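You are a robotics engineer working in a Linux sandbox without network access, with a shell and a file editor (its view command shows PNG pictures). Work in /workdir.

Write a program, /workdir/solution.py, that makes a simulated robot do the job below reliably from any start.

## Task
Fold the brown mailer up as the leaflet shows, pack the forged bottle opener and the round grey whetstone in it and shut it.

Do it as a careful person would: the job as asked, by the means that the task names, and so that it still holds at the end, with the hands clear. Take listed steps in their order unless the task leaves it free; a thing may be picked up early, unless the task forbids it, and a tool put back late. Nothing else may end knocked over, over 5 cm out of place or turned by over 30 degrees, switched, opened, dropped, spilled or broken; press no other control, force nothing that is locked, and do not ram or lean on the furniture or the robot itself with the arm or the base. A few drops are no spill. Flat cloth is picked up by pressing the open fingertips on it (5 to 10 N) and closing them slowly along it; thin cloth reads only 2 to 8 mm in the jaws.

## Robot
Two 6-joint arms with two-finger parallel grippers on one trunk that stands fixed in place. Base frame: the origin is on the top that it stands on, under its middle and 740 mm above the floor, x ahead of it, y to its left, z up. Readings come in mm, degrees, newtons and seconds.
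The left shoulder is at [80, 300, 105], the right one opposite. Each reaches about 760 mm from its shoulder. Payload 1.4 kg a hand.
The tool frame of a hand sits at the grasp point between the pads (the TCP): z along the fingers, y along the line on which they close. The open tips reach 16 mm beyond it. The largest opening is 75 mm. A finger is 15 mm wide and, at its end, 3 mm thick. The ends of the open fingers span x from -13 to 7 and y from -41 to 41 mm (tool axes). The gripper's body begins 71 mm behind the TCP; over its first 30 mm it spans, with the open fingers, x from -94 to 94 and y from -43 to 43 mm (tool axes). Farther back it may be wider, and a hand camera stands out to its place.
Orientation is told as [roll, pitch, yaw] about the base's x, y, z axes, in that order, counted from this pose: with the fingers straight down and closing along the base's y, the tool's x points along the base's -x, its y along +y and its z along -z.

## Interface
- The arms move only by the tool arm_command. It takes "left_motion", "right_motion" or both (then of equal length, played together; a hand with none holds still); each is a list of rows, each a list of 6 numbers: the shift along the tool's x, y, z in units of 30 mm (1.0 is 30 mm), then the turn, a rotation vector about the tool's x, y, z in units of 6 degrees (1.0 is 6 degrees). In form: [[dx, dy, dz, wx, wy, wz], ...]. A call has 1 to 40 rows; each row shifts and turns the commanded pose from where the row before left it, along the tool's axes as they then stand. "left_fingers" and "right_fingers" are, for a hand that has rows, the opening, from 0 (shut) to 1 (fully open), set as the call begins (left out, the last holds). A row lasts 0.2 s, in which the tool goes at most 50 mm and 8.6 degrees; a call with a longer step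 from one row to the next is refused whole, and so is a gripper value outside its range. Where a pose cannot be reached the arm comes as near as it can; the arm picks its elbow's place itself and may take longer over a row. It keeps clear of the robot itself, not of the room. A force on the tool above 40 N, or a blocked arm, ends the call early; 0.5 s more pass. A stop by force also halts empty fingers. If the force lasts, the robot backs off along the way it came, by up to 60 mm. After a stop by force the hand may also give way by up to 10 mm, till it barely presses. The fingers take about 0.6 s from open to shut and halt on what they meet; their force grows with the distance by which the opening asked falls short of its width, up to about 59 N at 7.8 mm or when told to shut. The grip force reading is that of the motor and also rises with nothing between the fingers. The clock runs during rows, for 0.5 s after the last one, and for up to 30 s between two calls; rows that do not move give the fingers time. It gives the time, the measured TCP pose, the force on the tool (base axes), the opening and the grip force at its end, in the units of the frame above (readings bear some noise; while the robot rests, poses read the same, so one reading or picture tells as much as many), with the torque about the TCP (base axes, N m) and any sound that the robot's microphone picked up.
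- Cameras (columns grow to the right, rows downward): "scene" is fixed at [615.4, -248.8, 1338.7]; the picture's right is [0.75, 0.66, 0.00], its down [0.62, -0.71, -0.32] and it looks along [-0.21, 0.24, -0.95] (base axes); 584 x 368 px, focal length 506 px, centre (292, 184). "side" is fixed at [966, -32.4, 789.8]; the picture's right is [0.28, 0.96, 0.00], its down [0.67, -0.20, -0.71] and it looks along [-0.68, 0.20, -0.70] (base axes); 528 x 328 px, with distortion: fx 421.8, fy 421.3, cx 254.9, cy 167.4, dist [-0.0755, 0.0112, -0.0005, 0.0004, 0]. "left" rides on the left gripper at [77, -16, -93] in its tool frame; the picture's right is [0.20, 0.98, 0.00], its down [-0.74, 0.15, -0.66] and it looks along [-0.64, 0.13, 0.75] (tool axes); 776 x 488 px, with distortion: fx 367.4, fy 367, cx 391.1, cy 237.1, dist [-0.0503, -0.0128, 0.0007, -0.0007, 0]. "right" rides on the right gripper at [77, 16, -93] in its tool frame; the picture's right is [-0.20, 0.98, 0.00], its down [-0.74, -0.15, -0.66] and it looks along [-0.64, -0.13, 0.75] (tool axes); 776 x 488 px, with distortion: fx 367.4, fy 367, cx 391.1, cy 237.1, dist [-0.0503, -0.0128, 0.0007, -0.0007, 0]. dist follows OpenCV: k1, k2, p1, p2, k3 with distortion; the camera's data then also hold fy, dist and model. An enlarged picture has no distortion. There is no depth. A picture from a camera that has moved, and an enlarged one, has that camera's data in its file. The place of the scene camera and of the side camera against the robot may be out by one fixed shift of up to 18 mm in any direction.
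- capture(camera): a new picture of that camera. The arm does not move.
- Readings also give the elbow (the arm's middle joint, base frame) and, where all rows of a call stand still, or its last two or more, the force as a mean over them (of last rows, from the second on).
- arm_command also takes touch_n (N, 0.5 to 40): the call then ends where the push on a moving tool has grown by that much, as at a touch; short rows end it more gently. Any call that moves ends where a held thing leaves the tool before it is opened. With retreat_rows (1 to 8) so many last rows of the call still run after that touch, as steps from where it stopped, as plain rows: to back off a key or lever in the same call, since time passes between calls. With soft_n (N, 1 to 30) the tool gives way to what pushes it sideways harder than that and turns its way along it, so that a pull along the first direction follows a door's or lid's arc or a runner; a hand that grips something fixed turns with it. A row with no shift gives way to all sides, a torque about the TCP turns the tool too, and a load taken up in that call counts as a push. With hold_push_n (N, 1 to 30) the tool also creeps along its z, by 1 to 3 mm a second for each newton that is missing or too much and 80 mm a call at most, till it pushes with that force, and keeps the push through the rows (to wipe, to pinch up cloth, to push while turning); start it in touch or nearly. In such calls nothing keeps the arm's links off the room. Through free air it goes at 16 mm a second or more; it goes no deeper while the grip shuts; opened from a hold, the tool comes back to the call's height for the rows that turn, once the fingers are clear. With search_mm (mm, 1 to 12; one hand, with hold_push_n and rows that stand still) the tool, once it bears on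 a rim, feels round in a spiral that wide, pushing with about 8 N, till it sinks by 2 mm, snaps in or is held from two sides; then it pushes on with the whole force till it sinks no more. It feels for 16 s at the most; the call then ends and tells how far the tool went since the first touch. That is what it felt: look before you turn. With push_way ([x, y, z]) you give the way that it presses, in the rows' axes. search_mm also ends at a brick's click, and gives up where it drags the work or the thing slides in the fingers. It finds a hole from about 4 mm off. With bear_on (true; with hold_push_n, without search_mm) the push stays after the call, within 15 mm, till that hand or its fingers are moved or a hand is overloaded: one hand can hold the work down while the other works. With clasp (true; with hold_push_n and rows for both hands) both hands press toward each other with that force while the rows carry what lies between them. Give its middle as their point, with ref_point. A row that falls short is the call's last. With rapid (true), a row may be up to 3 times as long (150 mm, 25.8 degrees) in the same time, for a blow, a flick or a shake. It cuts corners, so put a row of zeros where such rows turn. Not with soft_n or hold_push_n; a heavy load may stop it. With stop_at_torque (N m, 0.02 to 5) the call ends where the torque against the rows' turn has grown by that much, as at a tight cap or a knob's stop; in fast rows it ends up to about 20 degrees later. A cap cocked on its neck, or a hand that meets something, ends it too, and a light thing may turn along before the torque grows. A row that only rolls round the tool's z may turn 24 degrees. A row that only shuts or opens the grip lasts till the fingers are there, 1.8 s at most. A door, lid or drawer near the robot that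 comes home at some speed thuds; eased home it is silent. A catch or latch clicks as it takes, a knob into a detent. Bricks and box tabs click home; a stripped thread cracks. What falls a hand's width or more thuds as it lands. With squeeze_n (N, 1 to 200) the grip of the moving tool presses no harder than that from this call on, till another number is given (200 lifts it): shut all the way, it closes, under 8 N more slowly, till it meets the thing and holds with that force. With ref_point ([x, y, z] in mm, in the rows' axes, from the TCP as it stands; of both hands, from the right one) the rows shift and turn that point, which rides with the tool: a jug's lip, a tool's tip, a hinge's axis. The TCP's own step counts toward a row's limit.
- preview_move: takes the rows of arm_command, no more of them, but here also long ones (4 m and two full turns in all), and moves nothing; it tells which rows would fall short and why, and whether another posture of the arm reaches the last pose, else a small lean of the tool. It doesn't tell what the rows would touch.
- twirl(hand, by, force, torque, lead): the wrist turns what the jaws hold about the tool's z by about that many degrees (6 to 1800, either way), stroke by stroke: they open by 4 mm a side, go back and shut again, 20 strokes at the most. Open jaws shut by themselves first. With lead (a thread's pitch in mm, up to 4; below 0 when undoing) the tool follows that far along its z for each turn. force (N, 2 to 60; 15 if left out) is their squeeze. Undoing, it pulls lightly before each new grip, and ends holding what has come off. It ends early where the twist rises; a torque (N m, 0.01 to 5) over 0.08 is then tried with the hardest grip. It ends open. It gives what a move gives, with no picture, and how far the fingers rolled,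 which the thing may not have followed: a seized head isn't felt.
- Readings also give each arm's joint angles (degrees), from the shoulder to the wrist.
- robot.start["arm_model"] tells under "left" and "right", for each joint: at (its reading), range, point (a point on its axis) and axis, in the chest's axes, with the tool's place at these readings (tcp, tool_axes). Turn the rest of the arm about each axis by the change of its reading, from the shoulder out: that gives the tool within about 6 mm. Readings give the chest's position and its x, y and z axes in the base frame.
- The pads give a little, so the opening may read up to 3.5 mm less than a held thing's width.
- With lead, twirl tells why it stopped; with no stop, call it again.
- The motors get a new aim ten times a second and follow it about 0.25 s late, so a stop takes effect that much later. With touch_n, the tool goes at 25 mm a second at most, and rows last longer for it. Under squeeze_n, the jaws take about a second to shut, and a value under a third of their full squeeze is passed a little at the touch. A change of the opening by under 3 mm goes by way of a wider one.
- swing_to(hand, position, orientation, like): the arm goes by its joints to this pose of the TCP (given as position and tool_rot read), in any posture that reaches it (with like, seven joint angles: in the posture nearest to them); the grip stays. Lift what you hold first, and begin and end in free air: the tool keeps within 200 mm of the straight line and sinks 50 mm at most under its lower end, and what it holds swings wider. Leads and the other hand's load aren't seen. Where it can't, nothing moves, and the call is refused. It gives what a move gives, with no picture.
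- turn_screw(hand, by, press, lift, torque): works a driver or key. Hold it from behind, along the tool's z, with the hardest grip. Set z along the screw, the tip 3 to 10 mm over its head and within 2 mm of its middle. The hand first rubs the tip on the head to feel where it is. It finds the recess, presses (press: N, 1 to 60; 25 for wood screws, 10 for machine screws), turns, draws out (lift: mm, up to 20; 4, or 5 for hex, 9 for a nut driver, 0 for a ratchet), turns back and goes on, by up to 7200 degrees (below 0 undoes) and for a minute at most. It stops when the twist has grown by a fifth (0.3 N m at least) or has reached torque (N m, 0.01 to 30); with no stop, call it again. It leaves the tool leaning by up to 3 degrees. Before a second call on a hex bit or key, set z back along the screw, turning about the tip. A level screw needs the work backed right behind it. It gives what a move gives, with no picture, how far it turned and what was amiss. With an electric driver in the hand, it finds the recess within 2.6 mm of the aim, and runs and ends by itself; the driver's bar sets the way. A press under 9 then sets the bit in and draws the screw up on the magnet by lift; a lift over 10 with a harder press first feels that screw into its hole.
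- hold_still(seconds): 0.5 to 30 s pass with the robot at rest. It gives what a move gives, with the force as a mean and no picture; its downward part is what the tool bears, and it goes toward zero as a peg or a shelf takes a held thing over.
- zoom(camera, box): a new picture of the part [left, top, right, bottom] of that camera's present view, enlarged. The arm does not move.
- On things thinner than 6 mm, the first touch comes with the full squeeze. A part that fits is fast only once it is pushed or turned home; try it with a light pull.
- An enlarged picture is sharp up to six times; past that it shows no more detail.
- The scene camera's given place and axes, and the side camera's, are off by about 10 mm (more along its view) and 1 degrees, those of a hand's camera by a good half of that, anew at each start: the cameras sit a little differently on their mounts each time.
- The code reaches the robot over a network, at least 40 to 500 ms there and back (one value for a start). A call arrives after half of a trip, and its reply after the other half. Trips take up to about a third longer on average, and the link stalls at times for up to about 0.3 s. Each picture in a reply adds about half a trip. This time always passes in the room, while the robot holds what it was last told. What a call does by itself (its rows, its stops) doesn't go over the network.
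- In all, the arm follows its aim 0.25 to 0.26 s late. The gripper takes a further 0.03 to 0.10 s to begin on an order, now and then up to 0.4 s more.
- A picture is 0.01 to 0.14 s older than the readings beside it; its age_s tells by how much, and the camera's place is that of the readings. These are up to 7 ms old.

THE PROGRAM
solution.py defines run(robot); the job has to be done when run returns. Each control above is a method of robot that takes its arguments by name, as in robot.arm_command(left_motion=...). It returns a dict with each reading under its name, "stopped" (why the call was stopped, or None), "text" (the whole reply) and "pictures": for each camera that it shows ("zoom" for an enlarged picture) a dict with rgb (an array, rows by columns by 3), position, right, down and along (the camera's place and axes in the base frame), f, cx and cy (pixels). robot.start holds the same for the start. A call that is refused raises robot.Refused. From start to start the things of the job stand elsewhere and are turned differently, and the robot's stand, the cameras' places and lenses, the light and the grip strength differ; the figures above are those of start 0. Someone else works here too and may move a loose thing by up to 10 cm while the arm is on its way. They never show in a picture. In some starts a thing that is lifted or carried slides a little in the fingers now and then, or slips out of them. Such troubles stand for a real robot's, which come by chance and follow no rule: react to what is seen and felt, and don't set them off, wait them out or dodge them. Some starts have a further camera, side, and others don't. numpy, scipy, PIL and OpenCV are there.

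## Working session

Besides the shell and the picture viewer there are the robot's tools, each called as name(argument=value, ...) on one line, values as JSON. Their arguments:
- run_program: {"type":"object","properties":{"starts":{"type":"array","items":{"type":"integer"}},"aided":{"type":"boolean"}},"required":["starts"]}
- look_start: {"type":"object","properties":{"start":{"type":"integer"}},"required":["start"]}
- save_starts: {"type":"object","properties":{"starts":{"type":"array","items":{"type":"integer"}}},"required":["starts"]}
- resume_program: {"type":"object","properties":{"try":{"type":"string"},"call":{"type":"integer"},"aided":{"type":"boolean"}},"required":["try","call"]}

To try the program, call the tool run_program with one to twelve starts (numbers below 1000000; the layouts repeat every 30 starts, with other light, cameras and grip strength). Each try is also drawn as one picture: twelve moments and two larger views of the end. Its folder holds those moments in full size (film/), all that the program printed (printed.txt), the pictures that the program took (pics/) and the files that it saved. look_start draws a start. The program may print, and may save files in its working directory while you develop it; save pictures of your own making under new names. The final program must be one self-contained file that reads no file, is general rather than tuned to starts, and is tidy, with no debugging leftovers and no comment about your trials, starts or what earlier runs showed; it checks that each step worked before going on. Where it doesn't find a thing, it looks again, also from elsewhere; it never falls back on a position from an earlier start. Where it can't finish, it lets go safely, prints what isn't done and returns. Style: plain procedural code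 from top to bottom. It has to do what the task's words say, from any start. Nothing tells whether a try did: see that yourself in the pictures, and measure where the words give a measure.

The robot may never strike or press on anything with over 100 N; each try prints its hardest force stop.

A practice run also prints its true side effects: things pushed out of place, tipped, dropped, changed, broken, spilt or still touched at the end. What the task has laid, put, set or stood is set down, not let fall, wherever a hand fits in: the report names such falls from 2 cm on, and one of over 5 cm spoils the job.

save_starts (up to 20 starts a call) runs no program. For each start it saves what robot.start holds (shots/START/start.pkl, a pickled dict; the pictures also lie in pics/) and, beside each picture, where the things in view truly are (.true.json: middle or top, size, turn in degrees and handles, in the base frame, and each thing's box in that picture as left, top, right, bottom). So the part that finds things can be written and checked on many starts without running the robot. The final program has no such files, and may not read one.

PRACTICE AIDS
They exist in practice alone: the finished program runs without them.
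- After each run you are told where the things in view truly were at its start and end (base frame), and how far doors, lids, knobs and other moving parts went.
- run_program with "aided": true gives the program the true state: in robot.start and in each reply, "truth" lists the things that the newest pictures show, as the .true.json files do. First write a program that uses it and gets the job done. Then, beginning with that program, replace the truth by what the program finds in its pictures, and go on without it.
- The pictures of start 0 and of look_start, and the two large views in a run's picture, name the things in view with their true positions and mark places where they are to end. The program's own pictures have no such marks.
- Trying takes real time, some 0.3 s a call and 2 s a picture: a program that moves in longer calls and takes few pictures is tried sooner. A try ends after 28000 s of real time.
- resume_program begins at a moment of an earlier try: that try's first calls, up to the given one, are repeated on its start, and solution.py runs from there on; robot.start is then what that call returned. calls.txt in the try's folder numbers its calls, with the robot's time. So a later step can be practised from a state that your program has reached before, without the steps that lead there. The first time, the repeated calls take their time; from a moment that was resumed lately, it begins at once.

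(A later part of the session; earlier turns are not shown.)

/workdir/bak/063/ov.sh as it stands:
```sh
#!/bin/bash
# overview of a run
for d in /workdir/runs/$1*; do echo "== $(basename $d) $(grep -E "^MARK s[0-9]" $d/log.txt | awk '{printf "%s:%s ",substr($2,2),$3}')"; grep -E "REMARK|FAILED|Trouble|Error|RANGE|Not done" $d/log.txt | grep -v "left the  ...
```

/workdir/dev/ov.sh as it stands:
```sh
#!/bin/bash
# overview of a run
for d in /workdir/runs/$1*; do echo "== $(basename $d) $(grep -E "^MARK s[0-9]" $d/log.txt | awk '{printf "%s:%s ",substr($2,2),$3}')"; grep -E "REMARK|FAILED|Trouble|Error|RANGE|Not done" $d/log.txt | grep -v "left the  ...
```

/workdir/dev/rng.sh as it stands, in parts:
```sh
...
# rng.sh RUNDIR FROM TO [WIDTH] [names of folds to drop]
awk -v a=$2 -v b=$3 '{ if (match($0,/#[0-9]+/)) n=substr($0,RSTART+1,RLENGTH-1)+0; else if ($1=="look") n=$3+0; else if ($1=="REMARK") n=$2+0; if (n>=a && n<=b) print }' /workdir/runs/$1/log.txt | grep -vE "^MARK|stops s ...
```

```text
truly, at the start (base frame, mm): brown mailer middle [356.0, 37.0, 2.0], turned 20.0 degrees; forged bottle opener middle [63.0, -116.0, 9.0], turned -3.0 degrees; brown mailer inside top [355.0, 40.0, 3.0], turned 20.0 degrees; round grey whetstone middle [494.0, 295.0, 9.0], turned 43.0 degrees; brown mailer right lid wing middle [402.0, 227.0, 2.0], turned to 0.0 degrees (shut 90.0, open 0.0); brown mailer tuck flap middle [274.0, 261.0, 2.0], turned to -0.0 degrees (shut 90.0, open 0.0); brown mailer lid middle [300.0, 189.0, 2.0], turned to -0.0 degrees (shut 90.0, open 0.0); brown mailer right back ear middle [439.0, 153.0, 2.0], turned to 0.0 degrees (shut 90.0, open 0.0); brown mailer back wall middle [328.0, 114.0, 2.0], turned to -0.0 degrees (shut 90.0, open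 0.0); leaflet middle [288.0, 508.0, 133.0], turned 28.0 degrees; brown mailer right outer wall middle [476.0, 81.0, 2.0], turned to -0.0 degrees (shut 90.0, open 0.0); brown mailer right wall top middle [507.0, 92.0, 2.0], turned to 0.0 degrees (shut 90.0, open 0.0); brown mailer right inner wall middle [538.0, 103.0, 2.0], turned to 0.0 degrees (shut 90.0, open 0.0); brown mailer left lid wing middle [198.0, 152.0, 2.0], turned to 0.0 degrees (shut 90.0, open 0.0); brown mailer left front ear middle [274.0, -80.0, 2.0], turned to -0.0 degrees (shut 90.0, open 0.0); brown mailer front wall middle [385.0, -40.0, 2.0], turned to -0.0 degrees (shut 90.0, open 0.0)
truly, at the end (base frame, mm): brown mailer middle [249.0, 2.0, 2.0], turned -94.0 degrees; forged bottle opener middle [234.0, -21.0, 12.0], turned -80.0 degrees; brown mailer inside top [253.0, 2.0, 3.0], turned -94.0 degrees; round grey whetstone middle [263.0, 36.0, 12.0], turned 40.0 degrees; brown mailer left wall top middle [256.0, 97.0, 60.0], turned to 93.7 degrees (shut 90.0, open 0.0); brown mailer right wall top middle [241.0, -93.0, 60.0], turned to 92.6 degrees (shut 90.0, open 0.0); brown mailer left outer wall middle [256.0, 100.0, 31.0], turned to 89.5 degrees (shut 90.0, open 0.0); brown mailer left front ear middle [226.0, 99.0, 30.0], turned to 89.4 degrees (shut 90.0, open 0.0); brown mailer left lid wing middle [255.0, 88.0, 39.0], turned to 91.3 degrees (shut 90.0, open 0.0); brown mailer left inner wall middle [256.0, 93.0, 31.0], turned to 85.5 degrees (shut 90.0, open 0.0); brown mailer right outer wall middle [241.0, -96.0, 31.0], turned to 89.5 degrees (shut 90.0, open 0.0); brown mailer left back ear middle [285.0, 95.0, 29.0], turned to 89.5 degrees (shut 90.0, open 0.0); brown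 mailer right inner wall middle [242.0, -89.0, 31.0], turned to 86.7 degrees (shut 90.0, open 0.0); brown mailer right lid wing middle [242.0, -83.0, 39.0], turned to 93.5 degrees (shut 90.0, open 0.0); brown mailer right front ear middle [212.0, -90.0, 30.0], turned to 89.4 degrees (shut 90.0, open 0.0); brown mailer right back ear middle [270.0, -95.0, 29.0], turned to 89.5 degrees (shut 90.0, open 0.0)
truly, parts that move: brown mailer right lid wing turns from 90 (shut) to 0 (open) degrees: 0 at the start, -1.4 to 157.7 on the way, 93.5 at the end; brown mailer tuck flap turns from 90 (shut) to 0 (open) degrees: -0 at the start, -7.8 to 125.3 on the way, 91.2 at the end; brown mailer lid turns from 90 (shut) to 0 (open) degrees: -0 at the start, -4.3 to 88.4 on the way, 88.4 at the end; brown mailer right back ear turns from 90 (shut) to 0 (open) degrees: 0 at the start, -1.2 to 144.2 on the way, 89.5 at the end; brown mailer back wall turns from 90 (shut) to 0 (open) degrees: -0 at the start, -0.1 to 138.1 on the way, 91.3 at the end; brown mailer right outer wall turns from 90 (shut) to 0 (open) degrees: -0 at the start, -2.5 to 90.5 on the way, 89.5 at the end; brown mailer right wall top turns from 90 (shut) to 0 (open) degrees: 0 at the start, 0 to 99.4 on the way, 92.6 at the end; brown mailer right inner wall turns from 90 (shut) to 0 (open) degrees: 0 at the start, 0 to 112.3 on the way, 86.7 at the end

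start 194: the program ran to its end; ended at 468 s after 682 calls; force stops 0; side effects: none; picture: runs/078_start194/film.png
truly, at the start (base frame, mm): brown mailer middle [406.0, 73.0, 2.0], turned 26.0 degrees; forged bottle opener middle [61.0, -53.0, 9.0], turned 45.0 degrees; brown mailer inside top [404.0, 76.0, 3.0], turned 26.0 degrees; round grey whetstone middle [652.0, 276.0, 9.0], turned -3.0 degrees; brown mailer right lid wing middle [433.0, 267.0, 2.0], turned to 0.0 degrees (shut 90.0, open 0.0); brown mailer tuck flap middle [302.0, 288.0, 2.0], turned to -0.0 degrees (shut 90.0, open 0.0); brown mailer lid middle [335.0, 219.0, 2.0], turned to -0.0 degrees (shut 90.0, open 0.0); brown mailer right back ear middle [477.0, 197.0, 2.0], turned to 0.0 degrees (shut 90.0, open 0.0); brown mailer back wall middle [370.0, 147.0, 2.0], turned to -0.0 degrees (shut 90.0, open 0.0); brown mailer left lid wing middle [238.0, 172.0, 2.0], turned to 0.0 degrees (shut 90.0, open 0.0); brown mailer right outer wall middle [521.0, 128.0, 2.0], turned to -0.0 degrees (shut 90.0, open 0.0); brown mailer right wall top middle [551.0, 143.0, 2.0], turned to 0.0 degrees (shut 90.0, open 0.0); brown mailer right inner wall middle [580.0, 157.0, 2.0], turned to 0.0 degrees (shut 90.0, open 0.0); brown mailer left back ear middle [265.0, 94.0, 2.0], turned to 0.0 degrees (shut 90.0, open 0.0); brown mailer left front ear middle [335.0, -51.0, 2.0], turned to -0.0 degrees (shut 90.0, open 0.0); leaflet middle [396.0, 588.0, 133.0], turned 59.0 degrees
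truly, at the end (base frame, mm): brown mailer middle [406.0, 73.0, 2.0], turned 26.0 degrees; forged bottle opener middle [61.0, -53.0, 9.0], turned 45.0 degrees; brown mailer inside top [404.0, 76.0, 3.0], turned 26.0 degrees; round grey whetstone middle [652.0, 276.0, 9.0], turned -3.0 degrees; brown mailer right lid wing middle [433.0, 267.0, 2.0], turned to 0.0 degrees (shut 90.0, open 0.0); brown mailer tuck flap middle [302.0, 288.0, 2.0], turned to -0.0 degrees (shut 90.0, open 0.0); brown mailer lid middle [335.0, 219.0, 2.0], turned to -0.0 degrees (shut 90.0, open 0.0); brown mailer right back ear middle [477.0, 197.0, 2.0], turned to 0.0 degrees (shut 90.0, open 0.0); brown mailer back wall middle [370.0, 147.0, 2.0], turned to -0.0 degrees (shut 90.0, open 0.0); leaflet middle [396.0, 588.0, 133.0], turned 59.0 degrees; brown mailer left lid wing middle [238.0, 172.0, 2.0], turned to 0.0 degrees (shut 90.0, open 0.0); brown mailer right outer wall middle [521.0, 128.0, 2.0], turned to -0.0 degrees (shut 90.0, open 0.0); brown mailer right wall top middle [551.0, 143.0, 2.0], turned to 0.0 degrees (shut 90.0, open 0.0); brown mailer right inner wall middle [580.0, 157.0, 2.0], turned to 0.0 degrees (shut 90.0, open 0.0); brown mailer left back ear middle [265.0, 94.0, 2.0], turned to 0.0 degrees (shut 90.0, open 0.0)
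truly, parts that move: brown mailer right lid wing turns from 90 (shut) to 0 (open) degrees: 0 at the start, 0 to 0 on the way, 0 at the end; brown mailer tuck flap turns from 90 (shut) to 0 (open) degrees: -0 at the start, -0 to -0 on the way, -0 at the end; brown mailer lid turns from 90 (shut) to 0 (open) degrees: -0 at the start, -0 to -0 on the way, -0 at the end; brown mailer right back ear turns from 90 (shut) to 0 (open) degrees: 0 at the start, 0 to 0 on the way, 0 at the end; brown mailer back wall turns from 90 (shut) to 0 (open) degrees: -0 at the start, -0 to -0 on the way, -0 at the end; brown mailer left lid wing turns from 90 (shut) to 0 (open) degrees: 0 at the start, 0 to 0 on the way, 0 at the end; brown mailer right outer wall turns from 90 (shut) to 0 (open) degrees: -0 at the start, -0 to -0 on the way, -0 at the end; brown mailer right wall top turns from 90 (shut) to 0 (open) degrees: 0 at the start, 0 to 0 on the way, 0 at the end

start 172: the program ran to its end; ended at 970 s after 485 calls; force stops 0; side effects: none; picture: runs/078_start172/film.png
truly, at the start (base frame, mm): brown mailer middle [405.0, 160.0, 2.0], turned 46.0 degrees; forged bottle opener middle [181.0, -115.0, 9.0], turned -111.0 degrees; brown mailer inside top [402.0, 163.0, 3.0], turned 46.0 degrees; round grey whetstone middle [496.0, 382.0, 9.0], turned 129.0 degrees; brown mailer right back ear middle [430.0, 301.0, 2.0], turned to 0.0 degrees (shut 90.0, open 0.0); brown mailer right lid wing middle [364.0, 351.0, 2.0], turned to 0.0 degrees (shut 90.0, open 0.0); brown mailer back wall middle [346.0, 217.0, 2.0], turned to -0.0 degrees (shut 90.0, open 0.0); brown mailer right outer wall middle [494.0, 251.0, 2.0], turned to -0.0 degrees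 (shut 90.0, open 0.0); brown mailer lid middle [289.0, 274.0, 2.0], turned to -0.0 degrees (shut 90.0, open 0.0); brown mailer right wall top middle [517.0, 275.0, 2.0], turned to 0.0 degrees (shut 90.0, open 0.0); brown mailer right inner wall middle [540.0, 298.0, 2.0], turned to 0.0 degrees (shut 90.0, open 0.0); brown mailer tuck flap middle [234.0, 327.0, 2.0], turned to -0.0 degrees (shut 90.0, open 0.0); brown mailer right front ear middle [545.0, 188.0, 2.0], turned to -0.0 degrees (shut 90.0, open 0.0); brown mailer front wall middle [463.0, 103.0, 2.0], turned to -0.0 degrees (shut 90.0, open 0.0); brown mailer left lid wing middle [212.0, 196.0, 2.0], turned to 0.0 degrees (shut 90.0, open 0.0); brown mailer left back ear middle [265.0, 132.0, 2.0], turned to 0.0 degrees (shut 90.0, open 0.0)
truly, at the end (base frame, mm): brown mailer middle [242.0, -2.0, 2.0], turned -93.0 degrees; forged bottle opener middle [234.0, -26.0, 12.0], turned -78.0 degrees; brown mailer inside top [246.0, -2.0, 3.0], turned -93.0 degrees; round grey whetstone middle [259.0, 27.0, 20.0], turned 141.0 degrees; brown mailer left wall top middle [247.0, 93.0, 60.0], turned to 93.4 degrees (shut 90.0, open 0.0); brown mailer right wall top middle [236.0, -97.0, 60.0], turned to 91.6 degrees (shut 90.0, open 0.0); brown mailer left outer wall middle [247.0, 97.0, 31.0], turned to 89.5 degrees (shut 90.0, open 0.0); brown mailer left front ear middle [217.0, 95.0, 30.0], turned to 89.4 degrees (shut 90.0, open 0.0); brown mailer left inner wall middle [247.0, 90.0, 31.0], turned to 85.9 degrees (shut 90.0, open 0.0); brown mailer left lid wing middle [246.0, 84.0, 40.0], turned to 93.9 degrees (shut 90.0, open 0.0); brown mailer right outer wall middle [236.0, -100.0, 31.0], turned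 to 89.5 degrees (shut 90.0, open 0.0); brown mailer left back ear middle [276.0, 92.0, 29.0], turned to 89.5 degrees (shut 90.0, open 0.0); brown mailer right lid wing middle [237.0, -88.0, 39.0], turned to 92.0 degrees (shut 90.0, open 0.0); brown mailer right inner wall middle [237.0, -93.0, 31.0], turned to 87.7 degrees (shut 90.0, open 0.0); brown mailer right front ear middle [207.0, -95.0, 30.0], turned to 89.4 degrees (shut 90.0, open 0.0); brown mailer right back ear middle [265.0, -98.0, 29.0], turned to 89.5 degrees (shut 90.0, open 0.0)
truly, parts that move: brown mailer right back ear turns from 90 (shut) to 0 (open) degrees: 0 at the start, -1.1 to 143.9 on the way, 89.5 at the end; brown mailer right lid wing turns from 90 (shut) to 0 (open) degrees: 0 at the start, -0.5 to 156.5 on the way, 92 at the end; brown mailer back wall turns from 90 (shut) to 0 (open) degrees: -0 at the start, -0.1 to 138 on the way, 91.3 at the end; brown mailer right outer wall turns from 90 (shut) to 0 (open) degrees: -0 at the start, -2.3 to 90.5 on the way, 89.5 at the end; brown mailer lid turns from 90 (shut) to 0 (open) degrees: -0 at the start, -3.8 to 88.4 on the way, 88.4 at the end; brown mailer right wall top turns from 90 (shut) to 0 (open) degrees: 0 at the start, 0 to 99.4 on the way, 91.6 at the end; brown mailer right inner wall turns from 90 (shut) to 0 (open) degrees: 0 at the start, 0 to 117.2 on the way, 87.7 at the end; brown mailer tuck flap turns from 90 (shut) to 0 (open) degrees: -0 at the start, -7.9 to 132.5 on the way, 91.2 at the end

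start 196: the program ran to its end; ended at 1003 s after 520 calls; force stops 1, the hardest at 40 N; side effects: none; picture: runs/078_start196/film.png
truly, at the start (base frame, mm): brown mailer middle [193.0, 226.0, 2.0], turned 93.0 degrees; forged bottle opener middle [180.0, -188.0, 9.0], turned -104.0 degrees; brown mailer inside top [189.0, 226.0, 3.0], turned 93.0 degrees; round grey whetstone middle [81.0, 469.0, 9.0], turned 105.0 degrees; brown mailer front wall middle [275.0, 230.0, 2.0], turned to -0.0 degrees (shut 90.0, open 0.0); brown mailer right front ear middle [268.0, 348.0, 2.0], turned to -0.0 degrees (shut 90.0, open 0.0); brown mailer left front ear middle [280.0, 112.0, 2.0], turned to -0.0 degrees (shut 90.0, open 0.0); brown mailer right outer wall middle [187.0, 354.0, 2.0], turned to -0.0 degrees (shut 90.0, open 0.0); brown mailer right wall top middle [186.0, 387.0, 2.0], turned to 0.0 degrees (shut 90.0, open 0.0); brown mailer right inner wall middle [184.0, 419.0, 2.0], turned to 0.0 degrees (shut 90.0, open 0.0); brown mailer left outer wall middle [200.0, 98.0, 2.0], turned to -0.0 degrees (shut 90.0, open 0.0); brown mailer right back ear middle [107.0, 340.0, 2.0], turned to 0.0 degrees (shut 90.0, open 0.0); brown mailer back wall middle [111.0, 222.0, 2.0], turned to -0.0 degrees (shut 90.0, open 0.0); brown mailer left wall top middle [201.0, 65.0, 2.0], turned to 0.0 degrees (shut 90.0, open 0.0); brown mailer left inner wall middle [203.0, 33.0, 2.0], turned to 0.0 degrees (shut 90.0, open 0.0); brown mailer left back ear middle [119.0, 104.0, 2.0], turned to 0.0 degrees (shut 90.0, open 0.0)
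truly, at the end (base frame, mm): brown mailer middle [236.0, -2.0, 2.0], turned -92.0 degrees; forged bottle opener middle [222.0, -26.0, 12.0], turned -81.0 degrees; brown mailer inside top [240.0, -2.0, 3.0], turned -92.0 degrees; round grey whetstone middle [250.0, 31.0, 12.0], turned 78.0 degrees; brown mailer left wall top middle [239.0, 93.0, 61.0], turned to 79.9 degrees (shut 90.0, open 0.0); brown mailer right wall top middle [233.0, -97.0, 61.0], turned to 77.2 degrees (shut 90.0, open 0.0); brown mailer left outer wall middle [239.0, 96.0, 31.0], turned to 89.6 degrees (shut 90.0, open 0.0); brown mailer right outer wall middle [233.0, -100.0, 31.0], turned to 89.7 degrees (shut 90.0, open 0.0); brown mailer left inner wall middle [238.0, 89.0, 33.0], turned to 99.3 degrees (shut 90.0, open 0.0); brown mailer left lid wing middle [238.0, 84.0, 39.0], turned to 92.0 degrees (shut 90.0, open 0.0); brown mailer left front ear middle [207.0, 94.0, 31.0], turned to 89.4 degrees (shut 90.0, open 0.0); brown mailer right inner wall middle [233.0, -93.0, 33.0], turned to 102.0 degrees (shut 90.0, open 0.0); brown mailer right lid wing middle [233.0, -89.0, 39.0], turned to 91.0 degrees (shut 90.0, open 0.0); brown mailer right front ear middle [202.0, -96.0, 31.0], turned to 89.5 degrees (shut 90.0, open 0.0); brown mailer right back ear middle [262.0, -98.0, 29.0], turned to 89.5 degrees (shut 90.0, open 0.0); brown mailer lid middle [236.0, -2.0, 61.0], turned to 88.2 degrees (shut 90.0, open 0.0)
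truly, parts that move: brown mailer front wall turns from 90 (shut) to 0 (open) degrees: -0 at the start, -1.1 to 137.2 on the way, 86.7 at the end; brown mailer right front ear turns from 90 (shut) to 0 (open) degrees: -0 at the start, -5 to 139.8 on the way, 89.5 at the end; brown mailer left front ear turns from 90 (shut) to 0 (open) degrees: -0 at the start, -5 to 143.1 on the way, 89.4 at the end; brown mailer right outer wall turns from 90 (shut) to 0 (open) degrees: -0 at the start, -2.5 to 90.4 on the way, 89.7 at the end; brown mailer right wall top turns from 90 (shut) to 0 (open) degrees: 0 at the start, 0 to 80.4 on the way, 77.2 at the end; brown mailer right inner wall turns from 90 (shut) to 0 (open) degrees: 0 at the start, 0 to 119.7 on the way, 102 at the end; brown mailer left outer wall turns from 90 (shut) to 0 (open) degrees: -0 at the start, -0.1 to 90.5 on the way, 89.6 at the end; brown mailer right back ear turns from 90 (shut) to 0 (open) degrees: 0 at the start, -1.2 to 141.7 on the way, 89.5 at the end
```

```bash
cd /workdir; dev/ov.sh 078 300 | sed -E 's/ ([0-9]+:[0-9]+ )+([0-9]+:[0-9]+) $/ \2/'
```

```text
== 078_start170 8:901
 55 l meets the robot's body 11.0; 184 l meets the robot's body 3.0;!bottle opener is still in the way.;!side wall's tabs did not click.;

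== 078_start171 18:485
 253 click, click; 293 click, click;

== 078_start172 18:485
 253 click, click; 294 click, click;

== 078_start173 12:330
 247 click, click; 288 click, click;!whetstone is out of reach.; rRANGE;!whetstone is out of reach.; rRANGE;!whetstone is out of reach.; rRANGE;!whetstone is out of reach.; rRANGE;Not done: pack the whetstone;

== 078_start174 18:485
 253 click, click; 294 click, click;

== 078_start177 18:485
 252 click, click; 293 click, click; 352 lSTOP;

== 078_start180 18:476
 243 click, click; 284 click, click;

== 078_start182 18:541
 132 rSTOP; 254 click, click;!side wall is not between the fingers.; 347 click, click;

== 078_start184 2:51
!whetstone is still in the way.; 475 r meets the robot's body 8.0;!whetstone is still in the way.; 981 r meets the robot's body 4.0;!whetstone is still in the way.; 1295 r meets the robot's body 29.0;!a move was stopped: out of reach.; 1298 r meets the robot's body 19.0; 1301 r meets the robot's bod

== 078_start192 18:492
 l239F; 253 click, click; 294 click, click;

== 078_start194 1:51 
!bottle opener is out of reach.;Not done: set the bottle opener aside;

== 078_start196 18:520
 58 lSTOP; 255 click, click; 296 click, click;
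```

```bash
cd /workdir; f(){ grep -v -E "^    [a-zA-Z ]|RANGE|^MARK|look |blank" runs/078_start$1/log.txt | sed -E 's/ +/ /g; s/\[ /[/g; s/\| box.*//; s/np.float..//; s/bottle opener/op/; s/whetstone/st/' | cut -c1-95 | sed -n "$2p"; }; echo 170; f 170 1,26; tail -c 200 runs/078_start170/printed.txt; echo 184; f 184 1,22; echo 194; f 194 1,8; echo 173; f 173 1,400 | awk '/DONE pack the op/{f=1} f' | head -9; grep -c preview runs/078_start{170,184,194}/calls.txt
```

```text
170
 leaflet [320. 490. 48.] 0.7554187313677285 {'scene': array([15., 10., 0.]), 'side': array([5.,
 search op (array([20., -148., 90.]), (0.8527603))
 search st (array([488., 344., 0.]), (0.8394306))
DONE find the things #51 t100 
 grasp op ('left', 8, 0, 8, 0) 0.5
 REMARK 55 ["left hand out of reach, approached as far as the arm can: row 21 (row 21: the arm 
 near [16. -148. 85.] 0.6954183 [20. -148. 90.]
 grasp op ('right', 8, 180, 8, 20) 1
 near [16. -146. 90.] 0.6239758 [16. -148. 85.]
 grasp op ('left', 8, 0, 8, 0) 0
 near [16. -148. 85.] 0.6880229 [16. -146. 90.]
 grasp op ('left', 8, 0, 17, 20) 1
 near [18. -146. 85.] 0.5584829 [16. -148. 85.]
 grasp op ('left', 8, 0, 8, 0) 1
 REMARK 184 ["left hand out of reach, approached as far as the arm can: row 21 (row 21: the arm
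 near [18. -148. 90.] 0.6077927 [18. -146. 85.]
 grasp op ('left', 8, 0, 8, -20) 0
 near [16. -150. 85.] 0.583945 [18. -148. 90.]
Trouble: the op is still in the way.
RETRY #240 t204 
 again scene [211.5 67.2 166. ] 0.8236898
 grasp op ('left', 8, 0, 8, -10) 0
 near [16. -150. 85.] 0.62066334 [16. -150. 85.]
 grasp op ('left', 8, 0, 8, -10) 0
 near [16. -148. 85.] 0.6193032 [16. -150. 85.]
 grasp op ('right', 8, 180, 8, 20) 1
184
 leaflet [-120. 0. 80.] 0.823776365908465 {'scene': array([-20., 15., 0.]), 'side': array([15.,
 search op (None, 0.5)
 search op (None, 0.5)
 search op (array([152., -440., 10.]), (0.89457655))
 search st (array([24., 112., 0.]), (0.6954584))
DONE find the things #51 t105 
DONE set the op aside #51 t105 
 grasp st ('right', 0, (-35.0062560141766), 25, 0) 1
 near [24. 118. 0.] 0.86039174 [24. 112. 0.]
lifted 0 #60 t119 R [189 175 23] w54 off [-2 0 -4] 
down #111 t134 R [188 174 2] w54 off [-3 -2 0] 
 grasp st ('right', 0, (-34.66123855311439), 25, 0) 1
 near [24.7 114.3 0. ] 0.88828397 [20.7 120.3 0. ]
lifted -0 #123 t155 R [183 175 23] w54 off [-4 1 -4] 
down #174 t169 R [184 173 3] w54 off [-3 -2 1] 
 grasp st ('right', 0, (-34.71057088213449), 25, 0) 1
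 near [25.4 112.6 0. ] 0.8782275 [21.4 116.6 0. ]
lifted -0 #186 t190 R [182 170 21] w54 off [-3 -3 -6] 
down #237 t205 R [181 173 3] w54 off [-4 0 1] 
 grasp st ('right', 0, (-34.786224459297514), 25, 0) 1
 near [28.1 108.8 0. ] 0.8979143 [22.1 114.8 0. ]
lifted 0 #249 t226 R [178 170 24] w54 off [-4 0 -3] 
194
 leaflet [470. 550. 60.] 0.7741176592617527 {'scene': array([5., 10., 0.]), 'side': array([10.,
 search op (array([72., -44., 45.]), (0.8472942))
 search st (array([652., 288., 0.]), (0.8729312))
DONE find the things #51 t117 
Trouble: the op is out of reach.
RETRY #203 t158 
 again scene [411.2 81.4 25.3] 0.8378315
Trouble: the op is out of reach.
173
DONE pack the op #330 t662 
 grasp st ('left', 0, (-177.0454201759403), 42, 0) 1
 near [674. 352. 0.] 0.8454838 [680. 332. 0.]
 grasp st ('left', 0, (-150.15914032433585), 42, 0) 1
 near [704. 398. 0.] 0.7529846 [674. 352. 0.]
 grasp st ('left', 0, (-171.34745820888529), 46, 0) 1
 near [702. 400. 0.] 0.8266511 [704. 398. 0.]
 grasp st ('left', 0, (-171.14656750562898), 46, 0) 1
 near [716. 400. 0.] 0.8097086 [702. 400. 0.]
runs/078_start170/calls.txt:611
runs/078_start184/calls.txt:1038
runs/078_start194/calls.txt:600
```

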